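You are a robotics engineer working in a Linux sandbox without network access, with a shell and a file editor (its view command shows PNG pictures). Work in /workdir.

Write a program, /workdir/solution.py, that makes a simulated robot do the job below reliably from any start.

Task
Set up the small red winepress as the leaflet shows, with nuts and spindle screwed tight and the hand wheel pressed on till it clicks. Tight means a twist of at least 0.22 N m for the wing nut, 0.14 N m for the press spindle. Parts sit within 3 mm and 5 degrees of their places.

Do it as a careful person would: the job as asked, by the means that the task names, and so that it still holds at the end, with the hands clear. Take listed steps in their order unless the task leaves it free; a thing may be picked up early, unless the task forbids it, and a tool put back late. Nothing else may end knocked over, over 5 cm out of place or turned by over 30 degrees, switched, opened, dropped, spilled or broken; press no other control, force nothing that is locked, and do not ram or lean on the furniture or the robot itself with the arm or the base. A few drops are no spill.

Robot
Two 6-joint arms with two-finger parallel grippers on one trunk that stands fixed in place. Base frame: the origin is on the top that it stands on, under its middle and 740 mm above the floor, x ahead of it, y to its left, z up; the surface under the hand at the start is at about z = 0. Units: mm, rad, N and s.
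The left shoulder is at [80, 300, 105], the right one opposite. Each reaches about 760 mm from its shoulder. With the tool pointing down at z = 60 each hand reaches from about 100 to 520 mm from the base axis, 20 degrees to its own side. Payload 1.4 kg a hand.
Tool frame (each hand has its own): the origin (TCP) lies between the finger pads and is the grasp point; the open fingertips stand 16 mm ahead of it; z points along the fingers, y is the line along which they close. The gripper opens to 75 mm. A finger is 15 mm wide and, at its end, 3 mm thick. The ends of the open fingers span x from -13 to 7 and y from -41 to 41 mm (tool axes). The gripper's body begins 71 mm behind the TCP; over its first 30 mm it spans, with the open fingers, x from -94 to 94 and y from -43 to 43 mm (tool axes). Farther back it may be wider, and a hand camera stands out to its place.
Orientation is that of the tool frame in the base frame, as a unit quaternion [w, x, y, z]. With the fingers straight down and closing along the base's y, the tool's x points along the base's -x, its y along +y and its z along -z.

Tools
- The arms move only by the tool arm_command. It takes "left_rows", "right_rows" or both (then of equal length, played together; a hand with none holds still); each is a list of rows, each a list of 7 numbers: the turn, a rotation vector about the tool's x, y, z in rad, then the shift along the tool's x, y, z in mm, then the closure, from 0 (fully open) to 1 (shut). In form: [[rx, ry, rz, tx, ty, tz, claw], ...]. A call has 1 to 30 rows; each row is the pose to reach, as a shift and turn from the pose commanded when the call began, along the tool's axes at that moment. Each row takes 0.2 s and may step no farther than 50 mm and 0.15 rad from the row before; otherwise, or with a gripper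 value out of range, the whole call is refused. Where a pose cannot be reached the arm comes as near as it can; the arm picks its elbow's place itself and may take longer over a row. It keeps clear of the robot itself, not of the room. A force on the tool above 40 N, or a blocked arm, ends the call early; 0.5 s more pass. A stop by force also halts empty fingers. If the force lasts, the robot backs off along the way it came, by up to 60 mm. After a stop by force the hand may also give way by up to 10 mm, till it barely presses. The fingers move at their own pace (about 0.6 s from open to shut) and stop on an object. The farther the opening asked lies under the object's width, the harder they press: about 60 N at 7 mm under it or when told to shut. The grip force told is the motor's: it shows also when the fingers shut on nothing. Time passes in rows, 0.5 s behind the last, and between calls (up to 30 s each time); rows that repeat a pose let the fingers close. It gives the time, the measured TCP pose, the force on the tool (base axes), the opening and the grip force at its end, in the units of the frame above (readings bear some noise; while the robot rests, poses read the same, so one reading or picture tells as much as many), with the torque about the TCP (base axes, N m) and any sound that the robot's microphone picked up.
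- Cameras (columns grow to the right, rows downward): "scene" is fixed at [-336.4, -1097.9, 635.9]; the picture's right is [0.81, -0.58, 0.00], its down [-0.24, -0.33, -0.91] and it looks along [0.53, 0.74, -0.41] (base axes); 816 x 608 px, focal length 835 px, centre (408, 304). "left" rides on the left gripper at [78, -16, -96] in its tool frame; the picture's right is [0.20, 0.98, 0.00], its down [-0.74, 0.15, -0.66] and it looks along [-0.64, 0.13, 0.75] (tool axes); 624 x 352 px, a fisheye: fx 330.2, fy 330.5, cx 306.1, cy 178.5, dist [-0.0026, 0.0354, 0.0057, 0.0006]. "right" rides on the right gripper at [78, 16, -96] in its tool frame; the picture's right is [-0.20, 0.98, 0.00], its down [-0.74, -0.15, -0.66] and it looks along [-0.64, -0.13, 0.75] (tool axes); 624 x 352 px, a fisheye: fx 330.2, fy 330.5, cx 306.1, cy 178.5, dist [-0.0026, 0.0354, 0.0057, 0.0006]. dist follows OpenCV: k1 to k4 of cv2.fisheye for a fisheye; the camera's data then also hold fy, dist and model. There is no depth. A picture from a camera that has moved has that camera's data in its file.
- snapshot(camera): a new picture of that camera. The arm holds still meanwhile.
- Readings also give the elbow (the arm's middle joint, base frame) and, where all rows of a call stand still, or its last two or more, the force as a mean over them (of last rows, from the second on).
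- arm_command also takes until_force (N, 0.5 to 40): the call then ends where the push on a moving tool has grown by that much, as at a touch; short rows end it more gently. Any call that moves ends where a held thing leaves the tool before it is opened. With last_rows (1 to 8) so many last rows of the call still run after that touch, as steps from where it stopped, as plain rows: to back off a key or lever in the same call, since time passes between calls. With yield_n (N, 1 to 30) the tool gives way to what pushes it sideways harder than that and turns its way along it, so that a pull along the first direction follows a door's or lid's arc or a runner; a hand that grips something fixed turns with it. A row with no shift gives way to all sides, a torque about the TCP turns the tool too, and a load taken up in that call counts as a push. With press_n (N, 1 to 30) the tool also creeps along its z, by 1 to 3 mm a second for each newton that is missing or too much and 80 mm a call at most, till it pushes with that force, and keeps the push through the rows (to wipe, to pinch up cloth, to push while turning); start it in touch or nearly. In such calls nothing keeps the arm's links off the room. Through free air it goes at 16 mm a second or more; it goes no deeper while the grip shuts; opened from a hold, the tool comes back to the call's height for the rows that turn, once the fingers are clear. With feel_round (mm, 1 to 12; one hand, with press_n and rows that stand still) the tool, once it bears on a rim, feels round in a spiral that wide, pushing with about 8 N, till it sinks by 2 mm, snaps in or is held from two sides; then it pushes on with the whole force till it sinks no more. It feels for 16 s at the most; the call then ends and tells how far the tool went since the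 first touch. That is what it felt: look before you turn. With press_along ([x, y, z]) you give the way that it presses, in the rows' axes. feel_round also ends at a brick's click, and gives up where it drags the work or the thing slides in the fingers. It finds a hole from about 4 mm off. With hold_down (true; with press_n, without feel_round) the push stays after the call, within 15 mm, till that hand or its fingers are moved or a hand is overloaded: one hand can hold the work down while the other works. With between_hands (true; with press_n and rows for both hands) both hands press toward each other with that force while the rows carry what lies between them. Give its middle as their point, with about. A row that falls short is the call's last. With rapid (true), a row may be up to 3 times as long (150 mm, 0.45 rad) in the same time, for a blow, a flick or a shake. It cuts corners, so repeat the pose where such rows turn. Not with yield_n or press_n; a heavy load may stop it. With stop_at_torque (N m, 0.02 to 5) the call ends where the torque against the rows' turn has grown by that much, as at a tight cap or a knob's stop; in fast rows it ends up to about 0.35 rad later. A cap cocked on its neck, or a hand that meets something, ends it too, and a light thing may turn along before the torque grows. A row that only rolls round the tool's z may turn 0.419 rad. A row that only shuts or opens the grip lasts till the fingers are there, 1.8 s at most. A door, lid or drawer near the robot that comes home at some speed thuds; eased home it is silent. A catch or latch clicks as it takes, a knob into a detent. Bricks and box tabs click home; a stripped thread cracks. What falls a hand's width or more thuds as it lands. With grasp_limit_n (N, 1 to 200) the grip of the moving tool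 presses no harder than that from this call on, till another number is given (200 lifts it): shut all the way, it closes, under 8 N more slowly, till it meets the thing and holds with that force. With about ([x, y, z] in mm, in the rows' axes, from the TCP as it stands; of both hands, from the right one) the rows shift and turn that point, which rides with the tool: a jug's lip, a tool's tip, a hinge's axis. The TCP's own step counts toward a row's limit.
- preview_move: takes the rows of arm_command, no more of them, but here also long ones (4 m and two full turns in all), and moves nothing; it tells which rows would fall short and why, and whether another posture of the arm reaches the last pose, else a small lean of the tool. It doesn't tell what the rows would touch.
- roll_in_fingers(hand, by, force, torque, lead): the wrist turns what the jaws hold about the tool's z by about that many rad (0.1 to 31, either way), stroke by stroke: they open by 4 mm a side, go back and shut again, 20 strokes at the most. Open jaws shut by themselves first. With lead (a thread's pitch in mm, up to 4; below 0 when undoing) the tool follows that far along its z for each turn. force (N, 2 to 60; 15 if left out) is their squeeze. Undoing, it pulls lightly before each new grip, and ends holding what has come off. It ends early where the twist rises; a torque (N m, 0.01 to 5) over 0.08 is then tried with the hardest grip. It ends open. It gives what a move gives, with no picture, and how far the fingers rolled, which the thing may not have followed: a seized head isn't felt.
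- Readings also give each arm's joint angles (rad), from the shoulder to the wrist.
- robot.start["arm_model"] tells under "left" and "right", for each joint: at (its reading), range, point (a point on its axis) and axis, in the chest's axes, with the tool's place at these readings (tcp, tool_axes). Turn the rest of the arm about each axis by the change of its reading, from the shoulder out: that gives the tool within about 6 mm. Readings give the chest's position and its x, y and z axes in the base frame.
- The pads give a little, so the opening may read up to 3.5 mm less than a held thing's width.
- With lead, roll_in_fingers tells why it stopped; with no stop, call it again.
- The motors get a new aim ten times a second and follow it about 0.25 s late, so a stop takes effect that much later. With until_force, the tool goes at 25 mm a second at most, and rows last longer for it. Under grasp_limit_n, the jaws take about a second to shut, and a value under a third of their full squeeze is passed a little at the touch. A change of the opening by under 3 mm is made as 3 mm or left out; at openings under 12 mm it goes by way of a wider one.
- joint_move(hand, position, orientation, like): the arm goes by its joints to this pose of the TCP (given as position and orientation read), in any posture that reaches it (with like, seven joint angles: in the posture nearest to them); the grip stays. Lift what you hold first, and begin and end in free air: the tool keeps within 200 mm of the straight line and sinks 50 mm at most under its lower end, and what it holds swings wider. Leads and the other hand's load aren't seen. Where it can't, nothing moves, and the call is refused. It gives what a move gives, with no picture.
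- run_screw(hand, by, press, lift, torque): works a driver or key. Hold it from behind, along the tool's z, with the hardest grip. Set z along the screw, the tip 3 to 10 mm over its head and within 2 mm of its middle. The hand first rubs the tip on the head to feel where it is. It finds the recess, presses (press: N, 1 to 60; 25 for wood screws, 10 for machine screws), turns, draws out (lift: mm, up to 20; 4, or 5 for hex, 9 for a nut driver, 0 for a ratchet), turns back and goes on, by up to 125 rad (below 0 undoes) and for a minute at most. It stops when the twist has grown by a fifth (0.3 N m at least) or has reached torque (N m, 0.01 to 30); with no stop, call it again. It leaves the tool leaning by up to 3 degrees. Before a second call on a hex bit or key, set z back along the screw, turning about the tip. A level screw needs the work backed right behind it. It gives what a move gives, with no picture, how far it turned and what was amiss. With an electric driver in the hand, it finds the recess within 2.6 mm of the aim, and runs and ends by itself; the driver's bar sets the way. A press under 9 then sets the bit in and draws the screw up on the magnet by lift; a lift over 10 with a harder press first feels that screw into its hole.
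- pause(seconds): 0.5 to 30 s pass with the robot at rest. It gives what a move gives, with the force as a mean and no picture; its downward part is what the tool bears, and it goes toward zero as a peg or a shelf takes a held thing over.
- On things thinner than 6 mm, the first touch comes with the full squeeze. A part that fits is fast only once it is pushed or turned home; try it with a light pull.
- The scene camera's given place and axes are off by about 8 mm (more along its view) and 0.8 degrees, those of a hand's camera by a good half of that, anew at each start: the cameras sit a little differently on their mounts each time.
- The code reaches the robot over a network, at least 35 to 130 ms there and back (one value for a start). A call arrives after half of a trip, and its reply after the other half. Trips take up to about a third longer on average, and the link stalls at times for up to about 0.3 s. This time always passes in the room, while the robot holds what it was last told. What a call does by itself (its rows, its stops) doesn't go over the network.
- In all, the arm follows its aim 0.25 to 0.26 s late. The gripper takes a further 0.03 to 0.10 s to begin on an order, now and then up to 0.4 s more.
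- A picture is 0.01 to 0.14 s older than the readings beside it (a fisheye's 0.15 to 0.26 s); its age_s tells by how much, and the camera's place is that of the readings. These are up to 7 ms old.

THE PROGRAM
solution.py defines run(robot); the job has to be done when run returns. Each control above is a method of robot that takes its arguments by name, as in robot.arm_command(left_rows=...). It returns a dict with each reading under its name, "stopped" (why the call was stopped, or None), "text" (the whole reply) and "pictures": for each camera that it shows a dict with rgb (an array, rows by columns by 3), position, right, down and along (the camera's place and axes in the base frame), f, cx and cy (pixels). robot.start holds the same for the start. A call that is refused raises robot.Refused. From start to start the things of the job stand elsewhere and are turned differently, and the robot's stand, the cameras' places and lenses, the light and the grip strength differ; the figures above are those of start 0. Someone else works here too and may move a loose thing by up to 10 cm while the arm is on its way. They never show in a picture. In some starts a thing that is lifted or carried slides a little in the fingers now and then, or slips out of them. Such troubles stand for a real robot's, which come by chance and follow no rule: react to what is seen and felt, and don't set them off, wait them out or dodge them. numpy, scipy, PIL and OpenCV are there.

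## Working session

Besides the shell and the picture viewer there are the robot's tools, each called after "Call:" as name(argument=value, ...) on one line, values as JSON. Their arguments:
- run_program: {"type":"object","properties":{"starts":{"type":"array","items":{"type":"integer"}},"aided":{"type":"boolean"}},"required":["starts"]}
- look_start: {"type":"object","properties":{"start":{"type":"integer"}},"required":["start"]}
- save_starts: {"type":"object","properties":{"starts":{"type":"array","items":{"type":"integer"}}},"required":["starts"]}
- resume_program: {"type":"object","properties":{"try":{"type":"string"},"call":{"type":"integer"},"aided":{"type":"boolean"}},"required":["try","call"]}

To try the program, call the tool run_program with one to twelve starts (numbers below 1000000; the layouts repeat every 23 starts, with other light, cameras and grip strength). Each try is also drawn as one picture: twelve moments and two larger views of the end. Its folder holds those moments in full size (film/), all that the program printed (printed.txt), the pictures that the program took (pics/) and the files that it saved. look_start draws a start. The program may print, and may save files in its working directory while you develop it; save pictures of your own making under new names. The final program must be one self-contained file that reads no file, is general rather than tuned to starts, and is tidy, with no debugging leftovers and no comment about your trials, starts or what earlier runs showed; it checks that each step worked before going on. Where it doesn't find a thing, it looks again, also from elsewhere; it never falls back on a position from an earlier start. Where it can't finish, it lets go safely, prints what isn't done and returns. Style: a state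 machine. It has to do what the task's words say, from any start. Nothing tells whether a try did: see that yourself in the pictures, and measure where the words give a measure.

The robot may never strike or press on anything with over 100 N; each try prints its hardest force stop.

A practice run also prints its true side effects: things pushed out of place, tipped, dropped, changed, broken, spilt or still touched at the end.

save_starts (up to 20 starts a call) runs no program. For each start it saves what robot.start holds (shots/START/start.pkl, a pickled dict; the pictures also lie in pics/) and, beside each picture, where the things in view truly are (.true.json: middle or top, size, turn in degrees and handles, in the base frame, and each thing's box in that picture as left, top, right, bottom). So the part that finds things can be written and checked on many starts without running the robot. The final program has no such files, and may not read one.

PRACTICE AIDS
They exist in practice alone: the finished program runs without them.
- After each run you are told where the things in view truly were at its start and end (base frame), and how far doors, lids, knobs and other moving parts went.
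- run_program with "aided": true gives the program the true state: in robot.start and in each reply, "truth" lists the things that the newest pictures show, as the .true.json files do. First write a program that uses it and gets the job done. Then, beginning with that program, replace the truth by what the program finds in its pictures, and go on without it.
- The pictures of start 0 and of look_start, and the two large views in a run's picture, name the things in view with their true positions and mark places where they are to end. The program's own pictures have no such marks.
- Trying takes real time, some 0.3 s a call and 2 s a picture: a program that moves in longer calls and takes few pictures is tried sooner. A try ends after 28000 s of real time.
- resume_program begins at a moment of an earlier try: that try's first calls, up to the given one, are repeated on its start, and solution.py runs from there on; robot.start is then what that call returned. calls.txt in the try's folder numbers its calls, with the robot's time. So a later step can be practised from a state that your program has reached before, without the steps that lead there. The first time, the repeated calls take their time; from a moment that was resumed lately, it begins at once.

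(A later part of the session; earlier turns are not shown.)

```bash
cd /workdir && cat src/80_plans.py src/85_hands.py; cat dev/rec.py dev/keep.py dev/dbg.py
```

```text
# ---------------------------------------------------------------------------
# How each part is held and where it goes
# ---------------------------------------------------------------------------

def spins(count):
    return turn(2, np.arange(count) * 2 * np.pi / count)


def descent(*heights):
    return shift(z=np.array(heights, float))


def screwing(hover, start):
    return np.r_[descent(hover), shift(z=start) @ turn(2, np.array([0, -45, -90]) * DEG)]


class Hold:
    """A pinch at a point of a part, closing along `azimuth`, with the tool pitched about that line."""

    def __init__(self, point, azimuth, width, depth, pitch, fit_to_seat):
        self.pinch = shift(*point) @ turn(2, (azimuth - 90) * DEG) @ turn(1, np.pi - pitch)
        self.pose, self.width, self.pitch = self.pinch @ shift(z=-depth), width, pitch
        self.opening, self.fit_to_seat = min(FULL_OPENING, width + 15), fit_to_seat


class Part:
    """`seats` lie in the frame of `base`; `entry` leads from above a seat into it.

    The part looks the same after each of the `twins` and fits its seat after each of the `turns`.
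    """

    def __init__(self, base, seats, entry, twins, pinches, turns=None, spare=(), force=200, lift=16):
        self.base, self.seats, self.entry, self.force, self.lift = base, seats, entry, force, lift
        self.twins, self.turns = twins, twins if turns is None else turns
        self.holds = [Hold(*pinch, pitch, pinch in pinches and abs(pitch) < 1.25) for pinch in (*pinches, *spare)
                      for pitch in span(130, 5) * DEG]


ROUND = spins(24)
FLIPPED = about((0, 0, STAVE_LENGTH / 2), turn(0, np.pi))
PARTS = {
    "beaker": Part("press", [shift(*BEAKER_SPOT, BOARD_TOP)], shift([-13, -13, 0], [-13, -13, 0], [9, 1, 0]),
                   ROUND, [((0, 0, 28), 0, 53, 10)], force=20),
    "ring": Part("press", [shift(z=TRAY_FLOOR)], descent(14, 0), spins(8),
                 [((47.3, 0, 15), azimuth, 18.6, 10) for azimuth in (0, 180)]),
    "parcel": Part("press", [shift(z=PLATE_TOP)], descent(24, 0), ROUND, [((0, 0, 23), 0, 58, 10)], force=5),
    "stave": Part("ring", spins(8) @ shift(x=SLOT_RADIUS), descent(28, 0), np.r_[spins(2), FLIPPED @ spins(2)],
                  [((0, 0, 78), 0, 12, 8), ((0, 0, 78), 90, 26, 11)], turns=spins(2), lift=28),
    "hoop": Part("ring", [shift(z=STAVE_LENGTH - HOOP_SKIRT)], descent(19, 7), spins(8),
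                 [((50.4, 0, 14.5), azimuth, 15, 11) for azimuth in (0, 180)]),
    "plunger": Part("press", [shift(z=PLATE_TOP + PARCEL_HEIGHT)], descent(60, 30, 0), ROUND, [((0, 0, 57), 0, 27.4, 10)]),
    "yoke": Part("press", [shift(z=SHOULDER_Z) @ turn(2, np.pi / 2)], descent(31, 0), spins(2),
                 [((x, 0, 9), 90, 27.8, 11) for x in (0, -30, 30)]),
    "nut": Part("press", shift(y=np.array([-POST_Y, POST_Y]), z=SHOULDER_Z + YOKE_HEIGHT), screwing(17, 11), spins(2),
                [((0, 0, 15), 0, 36.8, 12)], turns=ROUND),
    "spindle": Part("yoke", [shift(z=-5)], screwing(25, 19), spins(2), [((0, 0, 56.5), 0, 30, 10)], turns=ROUND,
                    spare=[((0, 0, 8), 0, 13.8, 13), ((0, 0, 28), 0, 13.8, 12)]),
    "wheel": Part("spindle", [shift(z=HEX_TOP)], descent(19, 8), ROUND, [((0, 0, 8), 0, 57.4, 12)]),
}


class Plan:
    """Which arm takes which thing by which hold, and where to: a seat, or a spot on the table."""

    def __init__(self, cost, pilot, thing, twin, hold):
        self.cost, self.pilot, self.thing, self.twin, self.hold = cost, pilot, thing, twin, hold
        self.seat = self.spot = None


class Planner:
    def __init__(self, scene, pilots):
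        self.scene, self.pilots = scene, pilots
        self.random = np.random.default_rng(0)

    def strain(self, pilot, poses, opening, thing):
        """How awkward each row of tool poses is; infinite where one is out of reach or collides."""
        q = pilot.arm.tool.joints_for(poses)
        slack, cost = joint_room(q).min(-1), np.full(poses.shape[:-3], np.inf)
        reached = slack > 0.03
        if reached.any():
            room = pilot.room(q[reached].reshape(-1, 6), opening, [thing], True).reshape(reached.sum(), -1).min(1)
            cost[reached] = np.where(room > 0.5, 0.1 / slack[reached] + 6 / (room.clip(0) + 1), np.inf)
        return cost

    def holds(self, pilot, thing, to_seat):
        """The holds in which the hand touches the part with its pads alone."""
        holds = [hold for hold in PARTS[thing.kind].holds if hold.fit_to_seat or not to_seat]
        for hold in holds:
            balls = hand_balls(pilot.arm.side, hold.opening)
            if (thing.shape.distance(apply(hold.pose, balls[:, :3])) - balls[:, 3]).min() > 2:
                yield hold

    def seatings(self, pilot, thing, grasp, width, seat):
        """The strain of putting a part into a seat, for each of the turns in which it fits."""
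        part = PARTS[thing.kind]
        poses = self.scene.one(part.base).pose @ seat @ part.entry @ part.turns[:, None] @ grasp
        return self.strain(pilot, poses, width + 8, thing)

    def pickings(self, pilot, thing, pose, hold):
        """The strain of taking a part that lies at `pose`, for each of its twins."""
        part = PARTS[thing.kind]
        poses = descent(0, part.lift) @ pose @ part.twins[:, None] @ hold.pose
        level = np.abs(poses[:, 0, 2, 1]) < 0.1
        pitch = np.arccos(-poses[:, 0, 2, 2].clip(-1, 1))
        cost = np.full(len(poses), np.inf)
        usable = level & (pitch < 71 * DEG)
        if usable.any():
            cost[usable] = self.strain(pilot, poses[usable], hold.opening, thing) + 1.5 * pitch[usable] ** 2
        return cost

    def endings(self, thing, seat):
        """The arms and holds with which a part can be put into the seat, with their strain."""
        endings = [(pilot, hold, self.seatings(pilot, thing, hold.pose, hold.width, seat).min())
                   for pilot in self.pilots for hold in self.holds(pilot, thing, True)]
        return [ending for ending in endings if np.isfinite(ending[2])]

    def best_pick(self, thing, pose, endings):
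        plans = [Plan(np.inf, None, thing, None, None)]
        for pilot, hold, strain in endings:
            costs = self.pickings(pilot, thing, pose, hold)
            plans.append(Plan(strain + costs.min(), pilot, thing, PARTS[thing.kind].twins[costs.argmin()], hold))
        return min(plans, key=lambda plan: plan.cost)

    def free_spots(self, thing, count):
        """Poses to which the thing could be moved on the table, the roomiest first."""
        middle = thing.middle * [1, 1, 0]
        places = self.random.uniform((130, -600, 0), (520, 700, 0), (800, 3))
        poses = shift(*places.T) @ turn(2, self.random.uniform(-np.pi, np.pi, 800)) @ shift(*-middle) @ thing.pose
        skin = apply(poses, thing.shape.skin[::5])
        room = np.minimum(self.scene.distance(skin, 45, [thing]), STAND.distance(skin))
        room = np.minimum(room, self.scene.bench.inset(skin)).min(1)
        return poses[room > 22][np.argsort(-room[room > 22], kind="stable")][:count]

    def detour(self, thing, endings):
        """The best way to lay a thing down elsewhere, from where it can go to its seat."""
        starts = []
        for pilot in self.pilots:
            for hold in self.holds(pilot, thing, False):
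                costs = self.pickings(pilot, thing, thing.pose, hold)
                starts += [Plan(cost, pilot, thing, twin, hold) for cost, twin in zip(costs, PARTS[thing.kind].twins)]
        starts = sorted((plan for plan in starts if np.isfinite(plan.cost)), key=lambda plan: plan.cost)
        starts = [starts[k] for k in np.unique(np.geomspace(1, len(starts), 12).astype(int) - 1)] if starts else []
        best, least = None, np.inf
        endings = sorted(endings, key=lambda ending: ending[2])[:12]
        for spot in self.free_spots(thing, 90) if starts else ():
            onward = self.best_pick(thing, spot, endings).cost
            for plan in starts:
                if onward + plan.cost < least:
                    poses = descent(0, 20) @ spot @ plan.twin @ plan.hold.pose
                    cost = onward + plan.cost + self.strain(plan.pilot, poses[None], plan.hold.opening, thing)[0]
                    if cost < least:
                        best, least, plan.spot = plan, cost, spot @ plan.twin
        return best, least

    def plan(self, things, seat):
        """The next carry that takes one of the things to the seat or nearer to it; None if there is none."""
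        endings = self.endings(things[0], seat)
        plan = min((self.best_pick(thing, thing.pose, endings) for thing in things), key=lambda plan: plan.cost)
        if plan.cost > 7:
            for thing in things:
                detour, cost = self.detour(thing, endings)
                if cost + 2 < plan.cost:
                    return detour
        plan.seat = seat
        return plan if np.isfinite(plan.cost) else None
# ---------------------------------------------------------------------------
# What one hand does: taking, guiding, fitting and letting go
# ---------------------------------------------------------------------------

MOVED_ON_TABLE = np.array([5, 5, 0.2, 0.002, 0.002, 0.1])
IN_HAND = np.array([0.3, 0.15, 0.3, 0.004, 0.004, 0.006])
SLID_IN_HAND = np.array([2.5, 0.5, 2.5, 0.02, 0.08, 0.03])


class Hand(Pilot):
    def __init__(self, scene, arm):
        super().__init__(scene, arm)
        self.hold = None

    @property
    def pinch(self):
        return self.arm.pose @ inv(self.hold.pose) @ self.hold.pinch

    def move_to(self, pose, speed=8, free=True):
        self.arm.follow(within_limits(self.arm.straight(pose), 0.015), speed, free)

    def settle_at(self, pose, tolerance, speed=8):
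        """Moves to a pose, and again while the friction leaves the tool off it."""
        for _ in range(3):
            self.move_to(pose, speed)
            if norm((self.arm.pose - pose)[:3, 3] * [1, 1, 0.5]) < tolerance:
                break

    def approach(self, thing, twin, hold):
        """Goes above a thing with open fingers and tells how well the picture bears its place out."""
        grasp = thing.pose @ twin @ hold.pose
        top = apply(thing.pose, thing.shape.ends.reshape(-1, 3))[:, 2].max()
        self.arm.grip(hold.opening)
        self.travel(self.arm.tool.joints_for(shift(z=top + 42 - grasp[2, 3]) @ grasp))
        return self.scene.examine(self.arm, thing, MOVED_ON_TABLE)

    def take(self, thing, twin, hold):
        arm, part = self.arm, PARTS[thing.kind]
        self.move_to(shift(z=14) @ thing.pose @ twin @ hold.pose, 10)
        self.scene.examine(arm, thing, MOVED_ON_TABLE / 3)
        pose = thing.pose @ twin
        self.settle_at(pose @ hold.pose, 1.5, 5)
        off = six_vector(inv(pose @ hold.pinch) @ arm.pose @ inv(hold.pose) @ hold.pinch)
        arm.relax()
        arm.grip(0, part.force)
        if not hold.width - 6 < arm.opening < hold.width + 3:
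            raise Trouble(f"the fingers closed to {arm.opening:.0f} mm on the {thing.kind}")
        self.hold, arm.held = hold, thing
        thing.put(self.pinch @ inv(hold.pinch @ motion(off * [1, 0, 1, 0, 1, 0])), IN_HAND, arm.tool, self.pinch)
        arm.friction.expect_load(0.6)
        self.move_to(shift(z=part.lift) @ arm.pose, 6)

    def look_at_load(self):
        return self.scene.examine(self.arm, self.arm.held, SLID_IN_HAND, self.pinch)

    def tool_pose(self, pose):
        """Where the tool is when its load has this pose."""
        return pose @ inv(self.arm.held.local.value)

    def guide(self, poses):
        """Aims the load at one pose after another, a row for each; it yields to what it touches."""
        self.arm.send(self.arm.lead_for(self.arm.tool.joints_for(self.tool_pose(poses))))

    def let_go(self, parent, spread):
        arm, thing = self.arm, self.arm.held
        arm.relax()
        thing.put(thing.pose, spread, parent)
        arm.held = None
        arm.grip(min(FULL_OPENING, arm.opening + 9))
        arm.friction.expect_load(0)
import pickle, time, os, sys
np.set_printoptions(precision=2, suppress=True, linewidth=200)
class Recorder:
    def __init__(s, robot):
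        s.r = robot; s.start = robot.start; s.Refused = robot.Refused; s.n = 0; s.truths = []; globals()['REC'] = s; s.f = open('log.pkl', 'wb'); s.put('start', {}, robot.start); s.wait = 0
    def put(s, name, k, r):
        if isinstance(r, dict) and r.get('pictures'):
            r = {**r, 'pictures': {c: {**p, 'rgb': cv2.imencode('.png', p['rgb'], [cv2.IMWRITE_PNG_COMPRESSION, 1])[1]} for c, p in r['pictures'].items()}}
        pickle.dump((name, k, r), s.f); s.f.flush()
    def __getattr__(s, name):
        def call(**k):
            s.n += 1; t = time.time()
            try: r = getattr(s.r, name)(**k)
            except s.Refused as e:
                s.put(name, k, str(e)); print('REFUSED', name, e); raise
            s.wait += time.time() - t
            s.put(name, k, r)
            if r.get('truth'): s.truths = s.truths[-5:] + [r['truth']]
            if r.get('stopped'): print('STOPPED', s.n, name, r['stopped'])
            return r
        return call
import pickle, io
def _names():
    g = globals(); m = {id(v): ('g', k) for k, v in g.items() if isinstance(v, (type, Shape))}
    m.update({id(v): ('s', k) for k, v in SHAPES.items()})
    m.update({id(v): ('p', k) for k, v in g.get('PARTS', {}).items()}); return m
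def save(obj, path):
    m = _names()
    class P(pickle.Pickler):
        def persistent_id(s, o):
            if type(o).__name__ in ('Recorder', 'Replay', 'Fake') : return ('r', 0)
            return m.get(id(o))
    with open(path, 'wb') as f: P(f).dump(obj)
def restore(path, robot=None):
    class U(pickle.Unpickler):
        def persistent_load(s, p): return robot if p[0] == 'r' else {'g': globals(), 's': SHAPES, 'p': globals().get('PARTS')}[p[0]][p[1]]
    with open(path, 'rb') as f: return U(f).load()
# dev helpers: overlays of every examined picture, checkpoints
def _crop(im, cx, cy, w, h, z, lab='', gain=1.0):
    M = np.float32([[z, 0, -(cx - w / 2) * z + (z - 1) / 2], [0, z, -(cy - h / 2) * z + (z - 1) / 2]])
    o = cv2.warpAffine(im, M, (int(w * z), int(h * z)), flags=cv2.INTER_CUBIC)
    return np.ascontiguousarray((255 * (o / 255.) ** (1 / gain)).astype(np.uint8)[..., ::-1])
LOGF = None
def log(*a):
    global LOGF
    LOGF = LOGF or open('dev.txt', 'w')
    print(f'[{REC.n}]', *a, file=LOGF, flush=True)
def fmt(T):
    v = six_vector(T) if np.ndim(T) == 2 else T
    return '(' + ' '.join(f'{x:.1f}' for x in v[:3]) + ' | ' + ' '.join(f'{x/DEG:.1f}' for x in v[3:]) + ')'
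_snap = Arm.snapshot
def _snapshot(s, eye=None):
    global LAST
    LAST = _snap(s, eye); return LAST
Arm.snapshot = _snapshot
def overlay(sc, pic, name):
    im = _crop(pic.rgb, 312, 176, 624, 352, 2, gain=1.25)
    for sg in sc.sightings([pic], sc.parts(), 2):
        if sg.edges.count:
            for u, v in (sg.edges.uv + .5) * 2 - .5: cv2.rectangle(im, (int(u), int(v)), (int(u) + 1, int(v) + 1), (0, 255, 0), -1)
    cv2.putText(im, f'{REC.n} {name}', (330, 60), 0, .8, (0, 255, 255), 2); os.makedirs('ov', exist_ok=True)
    cv2.imwrite(f'ov/{REC.n:04d}.jpg', im, [cv2.IMWRITE_JPEG_QUALITY, 90])
_exam = Scene.examine
def _examine(s, arm, thing, *a, **k):
    l0, t0 = thing.local.value, arm.pose; r = _exam(s, arm, thing, *a, **k)
    log(f' examine {thing.kind} sup {r:.2f} moved', fmt(inv(l0) @ thing.local.value), 'tool', fmt(inv(t0) @ arm.pose)); overlay(s, LAST, thing.kind); return r
Scene.examine = _examine
def truth(kind, near):
    for r in reversed(REC.truths):
        L = [t for t in r if kind in t['name'].split()[-1]]
        if L:
            t = min(L, key=lambda t: norm(np.array(t['centre']) - near)); return t['centre'], t['yaw'], t['tilt']
START = int(os.getcwd().split('start')[-1].split('_')[0])
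```

```bash
cd /workdir && cat dev/lib6.py dev/e6.py dev/t18.py dev/t17.py dev/load.py dev/ov.py
```

```text
def bring(sc, hands, pl, kind, seat):
    part = PARTS[kind]
    for it in range(3):
        things = [t for t in sc.all(kind) if not t.seated]; p = pl.plan(things, seat); h = p.pilot; arm = h.arm; t = p.thing
        log('PLAN', kind, arm.hand, p.hold.pitch / DEG, p.hold.width, f'{p.cost:.1f}', 'seat' if p.seat is not None else 'spot')
        [o for o in hands if o is not h][0].park()
        h.approach(t, p.twin, p.hold); h.take(t, p.twin, p.hold); log('taken', arm.opening, arm.reply[arm.hand + '_grip_force'], arm.friction.weight.value)
        h.look_at_load()
        if p.seat is not None: break
        h.travel(arm.tool.joints_for(h.tool_pose(shift(z=18) @ p.spot))); h.look_at_load(); h.move_to(h.tool_pose(shift(z=-2) @ p.spot), 4, False); h.let_go(None, MOVED_ON_TABLE / 2)
        h.move_to(shift(z=25) @ arm.pose); sc.examine(arm, t, MOVED_ON_TABLE)
    c = pl.seatings(h, t, inv(t.local.value), p.hold.width, seat); k = c.argmin(); base = sc.one(part.base)
    goal = lambda: base.pose @ seat @ part.entry @ part.turns[k]
    h.travel(arm.tool.joints_for(h.tool_pose(goal()[0]))); log('hover', fmt(inv(goal()[0]) @ t.pose)); h.look_at_load()
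    return h, t, base, goal
def off(t, T): return fmt(inv(T) @ t.pose)
def simple(sc, hands, pl, kind, seat, rim):
    h, t, base, goal = bring(sc, hands, pl, kind, seat); arm = h.arm; end = lambda: base.pose @ seat @ inv(base.pose @ seat @ PARTS[kind].entry[-1]) @ goal()[-1]
    if kind == 'beaker':
        h.move_to(h.tool_pose(goal()[1]), 4); h.move_to(h.tool_pose(shift(z=-1) @ goal()[2]), 4, False)
    else:
        h.settle_at(h.tool_pose(shift(z=rim + 3) @ end()), 0.5, 4); h.look_at_load(); log('near', off(t, end()))
        h.settle_at(h.tool_pose(shift(z=rim + 2) @ end()), 0.4, 3); log('near', off(t, end()))
        h.guide(shift(z=np.linspace(rim + 2, rim - 7, 7)) @ end()); log('down', off(t, end()))
        for r in (4, 7, 9):
            if (inv(end()) @ t.pose)[2, 3] < max(rim - 2.5, 1): break
            a = np.arange(29) * 0.6; rr = r * np.minimum(1, np.minimum(np.arange(29) / 18, np.arange(29)[::-1] / 3))
            h.guide(shift(rr * np.cos(a), rr * np.sin(a), rim - 7) @ end()); log('spiral', r, off(t, end()))
        if rim > 7 and (inv(end()) @ t.pose)[2, 3] < rim - 2.5:
            h.guide(shift(z=np.linspace(rim - 7, -7, 12)) @ end()); log('home', off(t, end()))
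    h.let_go(base, [1, 1, 1, .02, .02, .03]); t.seated = True; log('released', off(t, end()))
    h.run(h.way_out(arm.q)); sc.examine(arm, t, np.array([2, 2, 2, .03, .03, .05])); log('FINAL', kind, off(t, end()), truth(kind, t.middle), t.middle)
def peek(sc, h, name):
    p = h.arm.snapshot(); overlay(sc, p, name); return p
def ft(arm): return np.array(arm.reply[arm.hand + '_force']), np.array(arm.reply[arm.hand + '_ft_torque'])
def spin_test(sc, h, t, pl, base_z, calls, R=15, depth=12):
    arm = h.arm; axis = shift(*t.pose[:2, 3], 0)
    az, pitch = lattice(span(180, 10)[1:], np.arange(15, 50, 5)).T
    G = turn(2, az * DEG) @ turn(1, np.pi - pitch * DEG) @ shift(z=-14)
    ring = shift(R * np.cos(np.arange(4) * np.pi / 2), R * np.sin(np.arange(4) * np.pi / 2), base_z + depth + 12)
    c = pl.strain(h, axis @ ring @ G[:, None], 0, t) + 3 * (pitch * DEG) ** 2; k = c.argmin(); G = G[k]; log('stir', az[k], pitch[k], c[k])
    for it in range(calls):
        a0 = heading(t.pose[:, 0]) + np.pi / 2; z = t.pose[2, 3] + depth
        at = lambda a, z: axis @ shift(R * np.cos(a), R * np.sin(a), z) @ G
        h.travel(arm.tool.joints_for(at(a0, z + 22))); 
        if it == 0: arm.grip(0)
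        h.settle_at(at(a0, z + 14), 1.5); h.move_to(at(a0, z + 1), 4)
        a = a0 - np.arange(1, 30) * 2 * np.pi / 16
        arm.send(arm.lead_for(arm.tool.joints_for(at(np.r_[a, a[-1]], z)))); log('stirred', fmt(inv(axis) @ arm.pose @ inv(G))[:22], 'aim', R * np.cos(a[-1]), R * np.sin(a[-1]), z, 'end angle', wrap(a[-1], np.pi) / DEG)
        h.move_to(shift(z=22) @ arm.pose, 6)
        t.put(about(t.middle, turn(2, a[-1] + 0.5 - heading(t.pose[:, 0]))) @ t.pose, [.2, .2, .5, .005, .005, .1], t.parent)
        sc.examine(arm, t, np.array([.3, .3, 2, .01, .01, .4])); log('nut', t.middle, heading(t.pose[:, 0]) / DEG, truth('nut', t.middle))
GRIPS = {'nut': (spins(2), [((0, 0, 16), 0, 36.8, 11), ((-13, 0, 17), 90, 3.4, 12)], 56), 'spindle': (spins(6), [((0, 0, 56.5), 90, 26, 10)], 46)}
def window(pl, h, t):
    twins, pinches, opening = GRIPS[t.kind]; best = (0,); axis = shift(*t.pose[:3, 3])
    B = span(180, 5)[1:] * DEG + heading(t.middle - [60, 300 * h.arm.side, 0])
    for pitch in np.arange(20, 66, 5) * DEG:
        G = np.array([turn(2, (90 - p[1]) * DEG) @ Hold(*p, pitch, False).pose for p in pinches])
        ok = pl.strain(h, axis @ turn(2, B)[:, None] @ G, opening, t) < 3
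        runs = [list(g) for k, g in itertools.groupby(range(len(B)), lambda i: ok[i]) if k]
        if runs:
            r = max(runs, key=len); log(' window', round(pitch / DEG), 5 * (len(r) - 1))
            score = min(len(r), 27) - pitch
            if score > best[0]: best = (score, pitch, B[r[0]], B[r[-1]], G)
    return best[1:]
def wrench(arm, point):
    tau = STIFFNESS * (arm.aim - arm.q - arm.friction.lead(arm.q, arm.direction))
    return np.linalg.solve(jacobian(arm.tool.frames(arm.q), point), tau) * [1, 1, 1, 1e-3, 1e-3, 1e-3]
def bearing(arm): return heading(arm.pose[:3, 1]) - np.pi / 2
def strokes(sc, pl, h, t, n, lead, stop=0.25, rate=0.1):
    arm = h.arm; twins, pinches, opening = GRIPS[t.kind]; pitch, lo, hi, G = window(pl, h, t); log('WINDOW', pitch / DEG, lo / DEG, hi / DEG); total = 0; cur = None
    for it in range(n):
        yaw = heading(t.pose[:, 0]); period = 2 * np.pi / len(twins); axis = shift(*t.pose[:3, 3])
        starts = [hi - (hi - yaw - (p[1] - 90) * DEG) % period for p in pinches]; k = int(np.argmax(starts)); b0 = starts[k]
        arm.grip(opening)
        if cur is None:
            h.travel(arm.tool.joints_for(shift(z=20) @ axis @ turn(2, b0) @ G[k])); h.settle_at(axis @ turn(2, b0) @ G[k], 1.5)
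        else:
            u = np.linspace(0, 1, 12)[1:]; arm.follow(arm.tool.joints_for(axis @ turn(2, b + u * (b0 - b)) @ between(G[cur], G[k], u)), 42)
        if it % 3 == 0: sc.examine(arm, t, np.array([.2, .2, 1, .005, .005, .1])); axis = shift(*t.pose[:3, 3]); log('  z', t.pose[2, 3], truth(t.kind, t.middle))
        e0 = fmt(inv(axis @ turn(2, b0) @ G[k]) @ arm.pose)
        cur = k; arm.relax(); arm.grip(0, 200); op = arm.opening; b1 = b0 + wrap(bearing(arm) - b0); rel = inv(axis @ turn(2, b1)) @ arm.pose
        b_end = max(lo, b1 - np.ceil((b1 - lo) / (period / len(pinches)) - 1) * period / len(pinches) - 0.05) if b1 - lo > period / len(pinches) else lo
        bs = np.linspace(b1, b_end, int((b1 - b_end) / rate) + 2)[1:]; bs = np.r_[bs, bs[-1]]; stopped = None
        try: arm.send(arm.lead_for(arm.tool.joints_for(shift(z=(bs - b1) * lead / 2 / np.pi) @ axis @ turn(2, bs) @ rel)), stop_at_torque=stop)
        except Trouble as e: stopped = str(e)
        b = b_end + wrap(bearing(arm) - b_end); total += b1 - b
        log(f'stroke {it} grip {k} err {e0} op {op}->{arm.opening} turned {(b1-b)/DEG:.1f} short {(b-b_end)/DEG:.1f} total {total/DEG:.0f}', wrench(arm, axis[:3, 3] + [0, 0, 15]), ft(arm)[1], stopped or '', arm.reply.get('sound', ''))
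        t.put(shift(z=(b - b1) * lead / 2 / np.pi) @ axis @ turn(2, b - (pinches[k][1] - 90) * DEG), [.2, .2, .3, .003, .003, .03], t.parent)
        if stopped:
            arm.fix_aim(); return True
        arm.relax()
def curve(h, t, steps):
    arm = h.arm; axis = shift(*t.pose[:3, 3]); b1 = bearing(arm); rel = inv(axis @ turn(2, b1)) @ arm.pose; done = 0
    for d in steps:
        b = b1 - np.linspace(done, done + d, 3)[[1, 2, 2]] * DEG; done += d
        arm.send(arm.lead_for(arm.tool.joints_for(axis @ turn(2, b) @ rel))); w = wrench(arm, axis[:3, 3] + [0, 0, 15])
        log(f'aim {done} reached {wrap(b1 - bearing(arm))/DEG:.1f} op {arm.opening}', w, ft(arm)[1], [v for k, v in arm.reply.items() if 'sound' in k or 'hear' in k])
        if w[5] < -1.6: break
def bring(sc, hands, pl, kind, seat):
    part = PARTS[kind]
    for it in range(3):
        things = [t for t in sc.all(kind) if not t.seated]; p = pl.plan(things, seat); h = p.pilot; arm = h.arm; t = p.thing
        log('PLAN', kind, arm.hand, p.hold.pitch / DEG, p.hold.width, f'{p.cost:.1f}', 'seat' if p.seat is not None else 'spot')
        [o for o in hands if o is not h][0].park()
        h.approach(t, p.twin, p.hold); h.take(t, p.twin, p.hold); log('taken', arm.opening, arm.reply[arm.hand + '_grip_force'], arm.friction.weight.value)
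        h.look_at_load()
        if p.seat is not None: break
        h.travel(arm.tool.joints_for(h.tool_pose(shift(z=18) @ p.spot))); h.look_at_load(); h.move_to(h.tool_pose(shift(z=-2) @ p.spot), 4, False); h.let_go(None, MOVED_ON_TABLE / 2)
        h.move_to(shift(z=25) @ arm.pose); sc.examine(arm, t, MOVED_ON_TABLE)
    c = pl.seatings(h, t, inv(t.local.value), p.hold.width, seat); k = c.argmin(); base = sc.one(part.base)
    goal = lambda: base.pose @ seat @ part.entry @ part.turns[k]
    h.travel(arm.tool.joints_for(h.tool_pose(goal()[0]))); log('hover', fmt(inv(goal()[0]) @ t.pose)); h.look_at_load()
    return h, t, base, goal
def off(t, T): return fmt(inv(T) @ t.pose)
def simple(sc, hands, pl, kind, seat, rim):
    h, t, base, goal = bring(sc, hands, pl, kind, seat); arm = h.arm; end = lambda: base.pose @ seat @ inv(base.pose @ seat @ PARTS[kind].entry[-1]) @ goal()[-1]
    if kind == 'beaker':
        h.move_to(h.tool_pose(goal()[1]), 4); h.move_to(h.tool_pose(shift(z=-1) @ goal()[2]), 4, False)
    else:
        h.settle_at(h.tool_pose(shift(z=rim + 3) @ end()), 0.5, 4); h.look_at_load(); log('near', off(t, end()))
        h.settle_at(h.tool_pose(shift(z=rim + 2) @ end()), 0.4, 3); log('near', off(t, end()))
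        h.guide(shift(z=np.linspace(rim + 2, rim - 7, 7)) @ end()); log('down', off(t, end()))
        for r in (4, 7, 9):
            if (inv(end()) @ t.pose)[2, 3] < max(rim - 2.5, 1): break
            a = np.arange(29) * 0.6; rr = r * np.minimum(1, np.minimum(np.arange(29) / 18, np.arange(29)[::-1] / 3))
            h.guide(shift(rr * np.cos(a), rr * np.sin(a), rim - 7) @ end()); log('spiral', r, off(t, end()))
        if rim > 7 and (inv(end()) @ t.pose)[2, 3] < rim - 2.5:
            h.guide(shift(z=np.linspace(rim - 7, -7, 12)) @ end()); log('home', off(t, end()))
    h.let_go(base, [1, 1, 1, .02, .02, .03]); t.seated = True; log('released', off(t, end()))
    h.run(h.way_out(arm.q)); sc.examine(arm, t, np.array([2, 2, 2, .03, .03, .05])); log('FINAL', kind, off(t, end()), truth(kind, t.middle), t.middle)
def run(robot):
    robot = Recorder(robot); sc = Scene(robot); sc.take_stock(); hands = [Hand(sc, a) for a in sc.arms]; pl = Planner(sc, hands)
    save((sc, hands, pl), f'ck{robot.n}.pkl')
    if START in (40, 1): todo = [('beaker', 0, 0), ('ring', 0, 4), ('parcel', 0, 18), ('stave', 0, 22), ('stave', 1, 22), ('stave', 7, 22)]
    else: todo = [('yoke', 0, 25)]
    for kind, k, rim in todo:
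        simple(sc, hands, pl, kind, PARTS[kind].seats[k], rim); save((sc, hands, pl), f'ck{robot.n}.pkl')
exec(open('/workdir/dev/load.py').read())
for run in sys.argv[1:]:
    sc=restore(f'/workdir/v/{run}.scene');pil=[Pilot(sc,a) for a in sc.arms];pl=Planner(sc,pil);out=[];t0=time.time()
    for kind,part in PARTS.items():
        for seat in part.seats:
            for it in range(3):
                things=[t for t in sc.all(kind) if not t.seated];t1=time.time()
                p=pl.plan(things,seat)
                if p is None: out.append(f'{kind[:4]} NONE(end {len(pl.endings(things[0],seat))})');t=things[0];break
                t=p.thing;out.append(f'{kind[:4]} {p.pilot.arm.hand[0]}{p.hold.pitch/DEG:.0f}{"w" if p.hold.width==26 else ""} {p.cost:.1f}'+('' if p.seat is not None else '>>')+(f' ({time.time()-t1:.0f}s)' if time.time()-t1>3 else ''))
                if p.seat is not None: break
                t.put(p.spot,ON_TABLE)
            b=sc.one(part.base);t.put(b.pose@seat,ON_TABLE,b);t.seated=True
    print(run,f'{time.time()-t0:.0f}s',sc.press.pose[:2,3],', '.join(out))
exec(open('/workdir/dev/load.py').read())
_loc=Scene.locate;_G=Guess.__init__;ALL=[]
def gi(s,*a): _G(s,*a);ALL.append(s)
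Guess.__init__=gi
def loc(s,t,top,rests):
    ALL.clear();r=_loc(s,t,top,rests);s.top=top
    L=sorted(ALL,key=lambda g:-g.merit);LOG.append(f"{t.kind[:4]} {L[0].merit:.2f}/{max([g.merit for g in L if norm(g.middle-L[0].middle)>25]+[-1]):.2f}"+('' if r else ' MISSING'));return r
Scene.locate=loc
for run in sys.argv[1:]:
    LOG=[];r=Replay(run);sc=Scene(r);t0=time.time();sc.take_stock();top=sc.top;del sc.top
    print(run,f'{time.time()-t0:.0f}s',', '.join(LOG))
    tot=np.zeros(top.grid.shape[:2]+(4,),np.float32)+1e-3
    for p,w,c,wt in top.layers(0): tot[w]+=np.dstack([c*wt[...,None]**3,wt**3])
    im=np.uint8((tot[...,:3]/tot[...,3:]).clip(0,255));im[np.abs(sc.bench.inset(top.grid))<1.2]=(255,0,255);im=im[::-1,::-1,::-1].copy()
    px=lambda P:(int((AREA[1,1]-P[1])/2),int((AREA[1,0]-P[0])/2))
    for t in sc.things:
        if t.known:
            for a,b in apply(t.pose,t.shape.ends.reshape(-1,3)).reshape(-1,2,3): cv2.line(im,px(a),px(b),(0,200,0),1)
    cv2.imwrite(f'/tmp/top_{run}.png',im); save(sc,f'/workdir/v/{run}.scene')
import glob, pickle, sys, time
for _f in sorted(glob.glob('/workdir/src/*.py')): exec(compile(open(_f).read(), _f, 'exec'))
np.set_printoptions(precision=2, suppress=True, linewidth=200)
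def readlog(run):
    run = '/workdir/runs/' + run
    with open(run + '/log.pkl', 'rb') as f:
        while True:
            try: n, k, r = pickle.load(f)
            except Exception: return
            if isinstance(r, dict):
                for p in (r.get('pictures') or {}).values(): p['rgb'] = cv2.imdecode(p['rgb'], 1)
            yield n, k, r
def crop(im, cx, cy, w, h, z, lab='', gain=1.0):
    M = np.float32([[z, 0, -(cx - w / 2) * z + (z - 1) / 2], [0, z, -(cy - h / 2) * z + (z - 1) / 2]])
    o = cv2.warpAffine(im, M, (int(w * z), int(h * z)), flags=cv2.INTER_CUBIC)
    if gain != 1: o = (255 * (o / 255.) ** (1 / gain)).astype(np.uint8)
    o = np.ascontiguousarray(o[..., ::-1]); cv2.putText(o, str(lab), (3, 16), 0, .55, (0, 255, 255), 2); return o
def grid(ims, cols, out='/workdir/v/a.png', scale=1):
    h = max(i.shape[0] for i in ims); w = max(i.shape[1] for i in ims); rows = -(-len(ims) // cols); S = np.zeros((rows * h, cols * w, 3), np.uint8)
    for k, i in enumerate(ims): r, c = divmod(k, cols); S[r * h:r * h + i.shape[0], c * w:c * w + i.shape[1]] = i
    cv2.imwrite(out, S if scale == 1 else cv2.resize(S, None, fx=scale, fy=scale, interpolation=cv2.INTER_AREA))
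class Replay:
    class Refused(Exception): pass
    class End(BaseException): pass
    def __init__(s, run, stop=1e9):
        s.it = readlog(run); s.start = next(s.it)[2]; s.truth = {}; s.n = 0; s.stop = stop; s.note(s.start)
    def note(s, r):
        for t in r.get('truth') or []: s.truth[(t['name'].split()[-1], *t['centre'][:2])] = t
    def __getattr__(s, name):
        if name.startswith('__'): raise AttributeError(name)
        def call(**k):
            s.n += 1
            n, k0, r = next(s.it, (None,) * 3)
            if n != name or s.n > s.stop: raise s.End(f'call {s.n}: {name} vs {n}')
            if isinstance(r, str): raise s.Refused(r)
            s.note(r); return r
        return call
def draw(pic, items, z=2, gain=1.2, box=None, lab=''):
    x0, y0, w, h = box or (0, 0, *pic.size); im = crop(pic.rgb, x0 + w / 2, y0 + h / 2, w, h, z, lab, gain)
    for i, (sh, T) in enumerate(items):
        P, _ = outline(sh, T, 5 / z / 330); P = apply(T, P); P = P[pic.inside(pic.project(P))]
        for j, (o, U) in enumerate(items):
            if j != i: P = P[~hidden(P, apply(U, o.triangles))]
        for u, v in (pic.project(P) - [x0, y0] + .5) * z - .5: cv2.rectangle(im, (int(u), int(v)), (int(u) + 1, int(v) + (z > 2)), (0, 255, 0), -1)
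    return im
def items(sc, pic):
    into = inv(pic.eye.pose); M = inv(pic.eye.local.value)
    return [(t.shape, into @ t.pose) for t in sc.things if t.known] + [(FINGERS[s], M @ shift(y=s * pic.opening / 2)) for s in (1, -1)]
exec(open('/workdir/dev/keep.py').read())
import sys,glob,cv2,numpy as np
# ov.py run cols scale [x0,y0,w,h] names...
run,cols,scale,*names=sys.argv[1:];box=None
if names and ',' in names[0]: box=list(map(int,names.pop(0).split(',')))
fs=[f'/workdir/runs/{run}/ov/{int(n):04d}.jpg' if '/' not in n else f'/workdir/runs/{n.split("/")[0]}/ov/{int(n.split("/")[1]):04d}.jpg' for n in names] or sorted(glob.glob(f'/workdir/runs/{run}/ov/*.jpg'))
ims=[]
for f in fs:
    im=cv2.imread(f)
    if box: im=im[box[1]:box[1]+box[3],box[0]:box[0]+box[2]].copy();cv2.putText(im,f[-8:-4],(5,22),0,.7,(0,255,255),2)
    ims.append(cv2.resize(im,None,fx=float(scale),fy=float(scale),interpolation=cv2.INTER_AREA))
cols=int(cols);ims+=[ims[0]*0]*(-len(ims)%cols)
cv2.imwrite('/workdir/v/a.png',np.vstack([np.hstack(ims[i:i+cols]) for i in range(0,len(ims),cols)]))
```

View /workdir/start0/pics/000_scene.png

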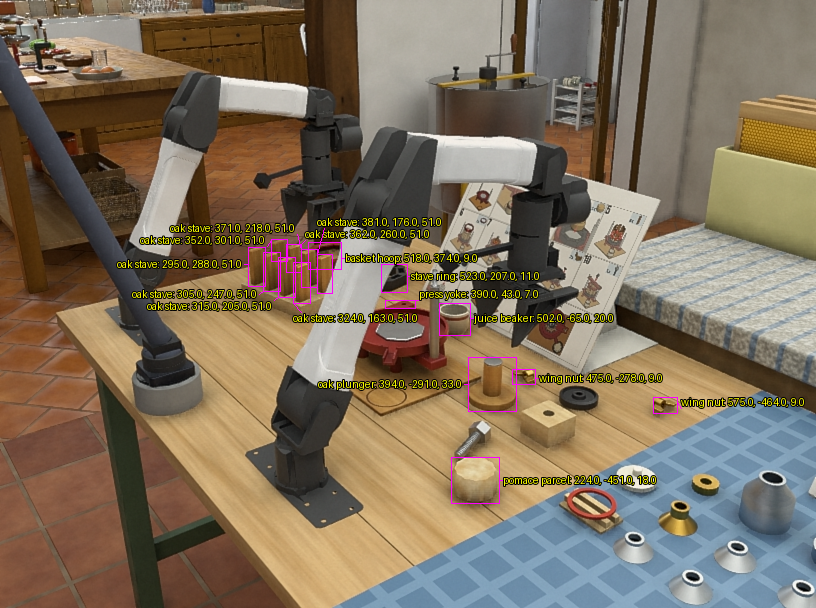

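```bash
cd /workdir && ls v | head -50; ls runs; du -sh runs; df -h /workdir | tail -1; ls runs/009_start40; cat runs/009_start1/dev.txt | tail -50
```

```text
008_start1.scene
008_start10.scene
008_start13.scene
008_start14.scene
008_start21.scene
008_start40.scene
a.png
b.png
c.png
002_start1
004_start1
005_start1
006_start10
006_start3
007_start0
007_start13
007_start2
007_start21
007_start6
008_start1
008_start10
008_start13
008_start14
008_start21
008_start40
009_start1
009_start21
009_start40
010_start21
011_start21
012_start21
013_start21
529M	runs
/dev/vda        252G  2.1G   80G   3% /
calls.txt
ck114.pkl
ck139.pkl
ck167.pkl
ck194.pkl
ck46.pkl
ck64.pkl
ck89.pkl
dev.txt
film
film.png
log.pkl
ov
pics
printed.txt
solution.py
[119] FINAL parcel (0.3 -0.9 0.1 | 0.2 -0.1 1.1) ([354.0, 239.0, 79.0], 54.0, 0) [340.34 234.84  78.12]
[119] PLAN stave left 20.0 26 1.2 seat
[122]  examine stave sup 0.71 moved (-0.3 -0.1 0.0 | 0.0 -0.0 0.8) tool (1.2 -3.4 -0.8 | 0.8 0.3 0.1)
[124]  examine stave sup 0.57 moved (0.1 0.1 0.0 | 0.0 -0.0 0.3) tool (-0.5 0.1 -0.3 | 0.0 0.1 -0.2)
[128] taken 25.3 58.6 [0.19]
[129]  examine stave sup 0.68 moved (-6.8 -1.1 0.7 | -0.6 6.4 3.0) tool (-0.2 0.7 1.0 | -0.1 0.1 -0.1)
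[130] hover (2.6 -0.4 2.0 | -0.2 -0.5 -0.1)
[131]  examine stave sup 0.68 moved (4.1 0.3 1.1 | 0.1 -6.2 0.2) tool (0.8 -0.9 0.5 | 0.1 0.1 0.2)
[135]  examine stave sup 0.66 moved (-2.1 -0.5 -0.3 | -0.6 1.5 0.7) tool (0.0 0.6 0.0 | -0.1 -0.1 -0.1)
[135] near (-2.2 0.0 25.3 | -0.5 1.4 1.0)
[138] near (-1.4 1.0 23.6 | 0.3 0.3 0.0)
[139] down (1.0 -0.6 21.3 | -0.3 -0.7 0.0)
[140] spiral 4 (2.6 -0.8 21.0 | -0.3 -0.9 -0.2)
[141] spiral 7 (3.4 0.7 21.3 | -0.0 -1.4 -0.2)
[142] spiral 9 (4.2 0.5 21.7 | 0.1 -1.5 -0.1)
[144] released (4.0 1.1 21.7 | 0.2 -1.4 -0.1)
[146]  examine stave sup 0.25 moved (-4.7 1.8 1.5 | 1.4 3.2 3.1) tool (0.1 -0.4 0.1 | 0.1 -0.0 0.0)
[146] FINAL stave (-0.7 3.0 23.1 | 1.5 1.8 3.1) ([266.0, 289.0, 20.0], -43.0, 90) [293.05 238.53 124.49]
[146] PLAN stave left 10.0 12 2.1 seat
[149]  examine stave sup 0.66 moved (-0.1 0.6 -0.0 | -0.0 -0.0 0.0) tool (-0.1 -0.7 -0.3 | 0.1 0.1 0.4)
[151]  examine stave sup 0.74 moved (-0.0 0.1 -0.0 | -0.0 -0.0 0.1) tool (0.2 0.6 -0.4 | -0.2 0.1 0.0)
[155] taken 11.1 59.5 [0.1]
[156]  examine stave sup 0.70 moved (-0.1 1.9 -0.0 | 1.1 0.1 0.4) tool (0.2 -0.0 0.4 | 0.1 0.1 -0.0)
[157] hover (1.6 -1.0 0.6 | -0.1 -0.1 0.4)
[158]  examine stave sup 0.57 moved (-1.6 5.5 1.4 | 4.7 1.5 1.7) tool (0.0 -0.4 0.5 | 0.1 0.0 0.2)
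[160]  examine stave sup 0.56 moved (-0.3 1.6 -0.2 | 1.0 0.3 0.2) tool (0.0 0.2 0.2 | -0.1 0.0 -0.1)
[160] near (0.3 1.6 24.3 | 1.2 0.1 0.5)
[161] near (-0.4 0.4 23.3 | 0.3 0.1 -0.0)
[162] down (-1.6 0.5 20.0 | -0.3 0.1 -0.2)
[163] spiral 4 (-1.0 0.6 20.0 | -0.6 0.1 0.0)
[164] spiral 7 (-1.5 3.9 19.2 | -0.0 -0.1 0.1)
[165] home (-2.9 3.0 17.9 | -2.1 -0.8 -0.2)
[167] released (-2.5 3.0 19.4 | -2.2 -0.9 -0.0)
[169]  examine stave sup 0.38 moved (1.3 -0.4 2.4 | -1.4 -4.2 4.7) tool (0.9 0.1 -0.0 | -0.0 0.1 -0.1)
[169] FINAL stave (-1.2 2.7 21.8 | -3.6 -5.0 4.7) ([266.0, 289.0, 20.0], -43.0, 90) [298.19 203.22 123.03]
[169] PLAN stave left 10.0 12 2.3 seat
[172]  examine stave sup 0.67 moved (-0.2 0.4 -0.0 | 0.0 -0.0 -0.0) tool (-0.6 -0.4 -0.3 | 0.0 0.0 0.3)
[174]  examine stave sup 0.67 moved (0.0 0.0 -0.0 | 0.0 -0.0 0.1) tool (0.1 -0.4 0.3 | 0.1 0.2 0.1)
[178] taken 11.1 59.6 [0.04]
[179]  examine stave sup 0.68 moved (0.2 -1.2 0.2 | -0.9 -0.1 0.2) tool (0.1 0.3 -0.0 | -0.0 -0.0 -0.1)
[180] hover (-1.3 0.5 2.2 | 0.0 0.3 0.1)
[181]  examine stave sup 0.64 moved (0.1 0.5 0.1 | 0.2 -0.1 -0.0) tool (-0.0 -1.2 0.2 | 0.2 -0.1 -0.0)
[185]  examine stave sup 0.70 moved (0.0 0.3 0.1 | 0.1 -0.0 0.0) tool (0.1 -0.3 0.7 | -0.0 0.2 0.1)
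[185] near (-1.2 -0.5 25.1 | 0.0 0.2 -0.2)
[188] near (-1.2 -0.1 24.3 | -0.0 0.2 -0.1)
[189] down (-0.3 -0.1 15.5 | -0.3 0.3 -0.1)
[190] home (-0.1 -0.8 -1.5 | -0.6 0.6 0.0)
[192] released (0.1 0.0 -1.5 | -0.5 0.5 -0.1)
[194]  examine stave sup 0.67 moved (-0.6 -0.0 0.2 | 0.1 -0.7 0.8) tool (0.5 -0.4 -0.3 | 0.1 0.0 0.1)
[194] FINAL stave (-0.5 -0.0 -1.3 | -0.4 -0.2 0.7) ([320.0, 273.0, 101.0], -44.0, 0) [307.02 269.39 100.08]
```

```bash
cd /workdir && export OMP_NUM_THREADS=1 OPENBLAS_NUM_THREADS=1 && (python3 dev/t18.py 008_start1 008_start13 008_start14 > /tmp/a.txt 2>&1 & python3 dev/t18.py 008_start10 008_start21 008_start40 > /tmp/b.txt 2>&1; wait; cat /tmp/a.txt /tmp/b.txt); grep -n "parcel" runs/009_start40/dev.txt | cut -c1-120
```

```text
008_start1 10s [339.68 235.25] beak l0 0.8, ring l15 1.5, parc l20 2.4, stav l20w 1.1, stav l25 1.6, stav l30 1.8, stav l25 1.8, stav l10 2.3, stav l15 1.6, stav l25 2.0, stav l20 1.9, hoop l40 3.0, plun l45 1.9, yoke NONE(end 9), nut r70 1.6, nut r120 1.3>>, nut l65 1.6, spin NONE(end 9), whee l30 1.9
008_start13 12s [345.47 243.9 ] beak l-5 0.9, ring l20 1.6, parc l10 2.5, stav l20w 1.2, stav l25 1.7, stav l30 1.7, stav l25 1.7, stav l10 2.1, stav l15 1.4, stav l25 1.9, stav l20 1.8, hoop NONE(end 44), plun l25 1.3, yoke NONE(end 7), nut r-90 0.4>>, nut r70 1.2, nut r105 0.7>>, nut l65 1.5, spin NONE(end 9), whee l45 2.9
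008_start14 8s [348.28 243.25] beak l10 1.0, ring l20 1.6, parc l30 3.1, stav l20w 1.1, stav l25 1.7, stav l30 1.8, stav l25 1.9, stav l15 2.5, stav l15 1.7, stav l20 2.1, stav l20 2.2, hoop l40 3.0, plun l25 1.3, yoke NONE(end 7), nut NONE(end 15), nut NONE(end 11), spin NONE(end 9), whee l30 1.9
008_start10 10s [ 355.48 -111.31] beak r10 1.1, ring l20 1.5, parc r25 2.4, stav r25w 1.3, stav l30 2.0, stav r50 3.4, stav l40w 5.0, stav r45w 4.0, stav r45w 4.1, stav r40w 4.8, stav l5w 1.0>>, stav r20 1.6, hoop l30 2.6, plun r30 1.3, yoke l40 2.3, nut r70 4.3, nut r-125 1.6>>, nut r60 1.7, spin NONE(end 13), whee r30 2.0
008_start21 12s [ 342.76 -160.5 ] beak r-15 1.1, ring r20 1.5, parc r5 2.5, stav r25w 1.2, stav l35 1.8, stav l45 2.3, stav l45w 4.3, stav l35 2.5, stav l40 2.9, stav r40w 4.8, stav l5 0.5>>, stav r20 1.5, hoop l35 2.8, plun r25 1.2, yoke r30 2.4, nut r70 1.4, nut r100 0.7>>, nut l70 1.4, spin NONE(end 12), whee r30 1.9
008_start40 13s [ 346.49 -115.77] beak r10 1.1, ring l20 1.6, parc r10 2.4, stav r30w 1.5, stav l35 1.8, stav r30 1.9, stav r40 2.0, stav r40 2.1, stav l35 2.6, stav r55w 4.6, stav l15 0.6>>, stav r20 1.5, hoop l30 2.7, plun r25 1.2, yoke r30 2.0, nut r90 0.6>>, nut r70 1.4, nut r95 0.9>>, nut r60 1.6, spin NONE(end 13), whee r30 1.9
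25:[89] PLAN parcel right 5.0 58 2.5 seat
26:[93]  examine parcel sup 0.26 moved (-0.4 -0.2 -0.0 | -0.0 -0.0 -0.8) tool (-0.4 1.0 -0.5 | -0.2 -0.0 -0.1)
27:[95]  examine parcel sup 0.32 moved (-0.3 -0.3 -0.0 | -0.0 -0.0 0.3) tool (0.2 0.4 -0.3 | -0.0 0.1 -0.1)
29:[100]  examine parcel sup 0.30 moved (-0.5 -3.9 -2.1 | -2.5 -0.3 -1.6) tool (0.7 -0.2 0.2 | 0.0 0.1 0.1)
31:[102]  examine parcel sup 0.36 moved (0.0 0.2 0.0 | 0.4 -0.1 -0.2) tool (0.5 -0.3 0.3 | -0.2 0.2 0.1)
32:[106]  examine parcel sup 0.36 moved (-0.2 1.8 1.1 | 0.9 0.5 -1.2) tool (-0.5 -0.6 -0.4 | 0.1 -0.1 0.0)
38:[114]  examine parcel sup 0.63 moved (2.3 1.2 0.4 | -0.2 -0.4 0.2) tool (-0.3 1.9 -1.0 | -0.1 -0.2 -0.4)
39:[114] FINAL parcel (1.4 1.0 -0.3 | -0.5 -0.5 -0.1) ([351.0, -109.0, 79.0], 107.0, 0) [ 345.71 -116.57   77.73]
```

```bash
cd /workdir && python3 dev/ov.py 009_start40 3 0.8 380,150,520,480 93 95 100 102 106 114
```

```text
(no output)
```

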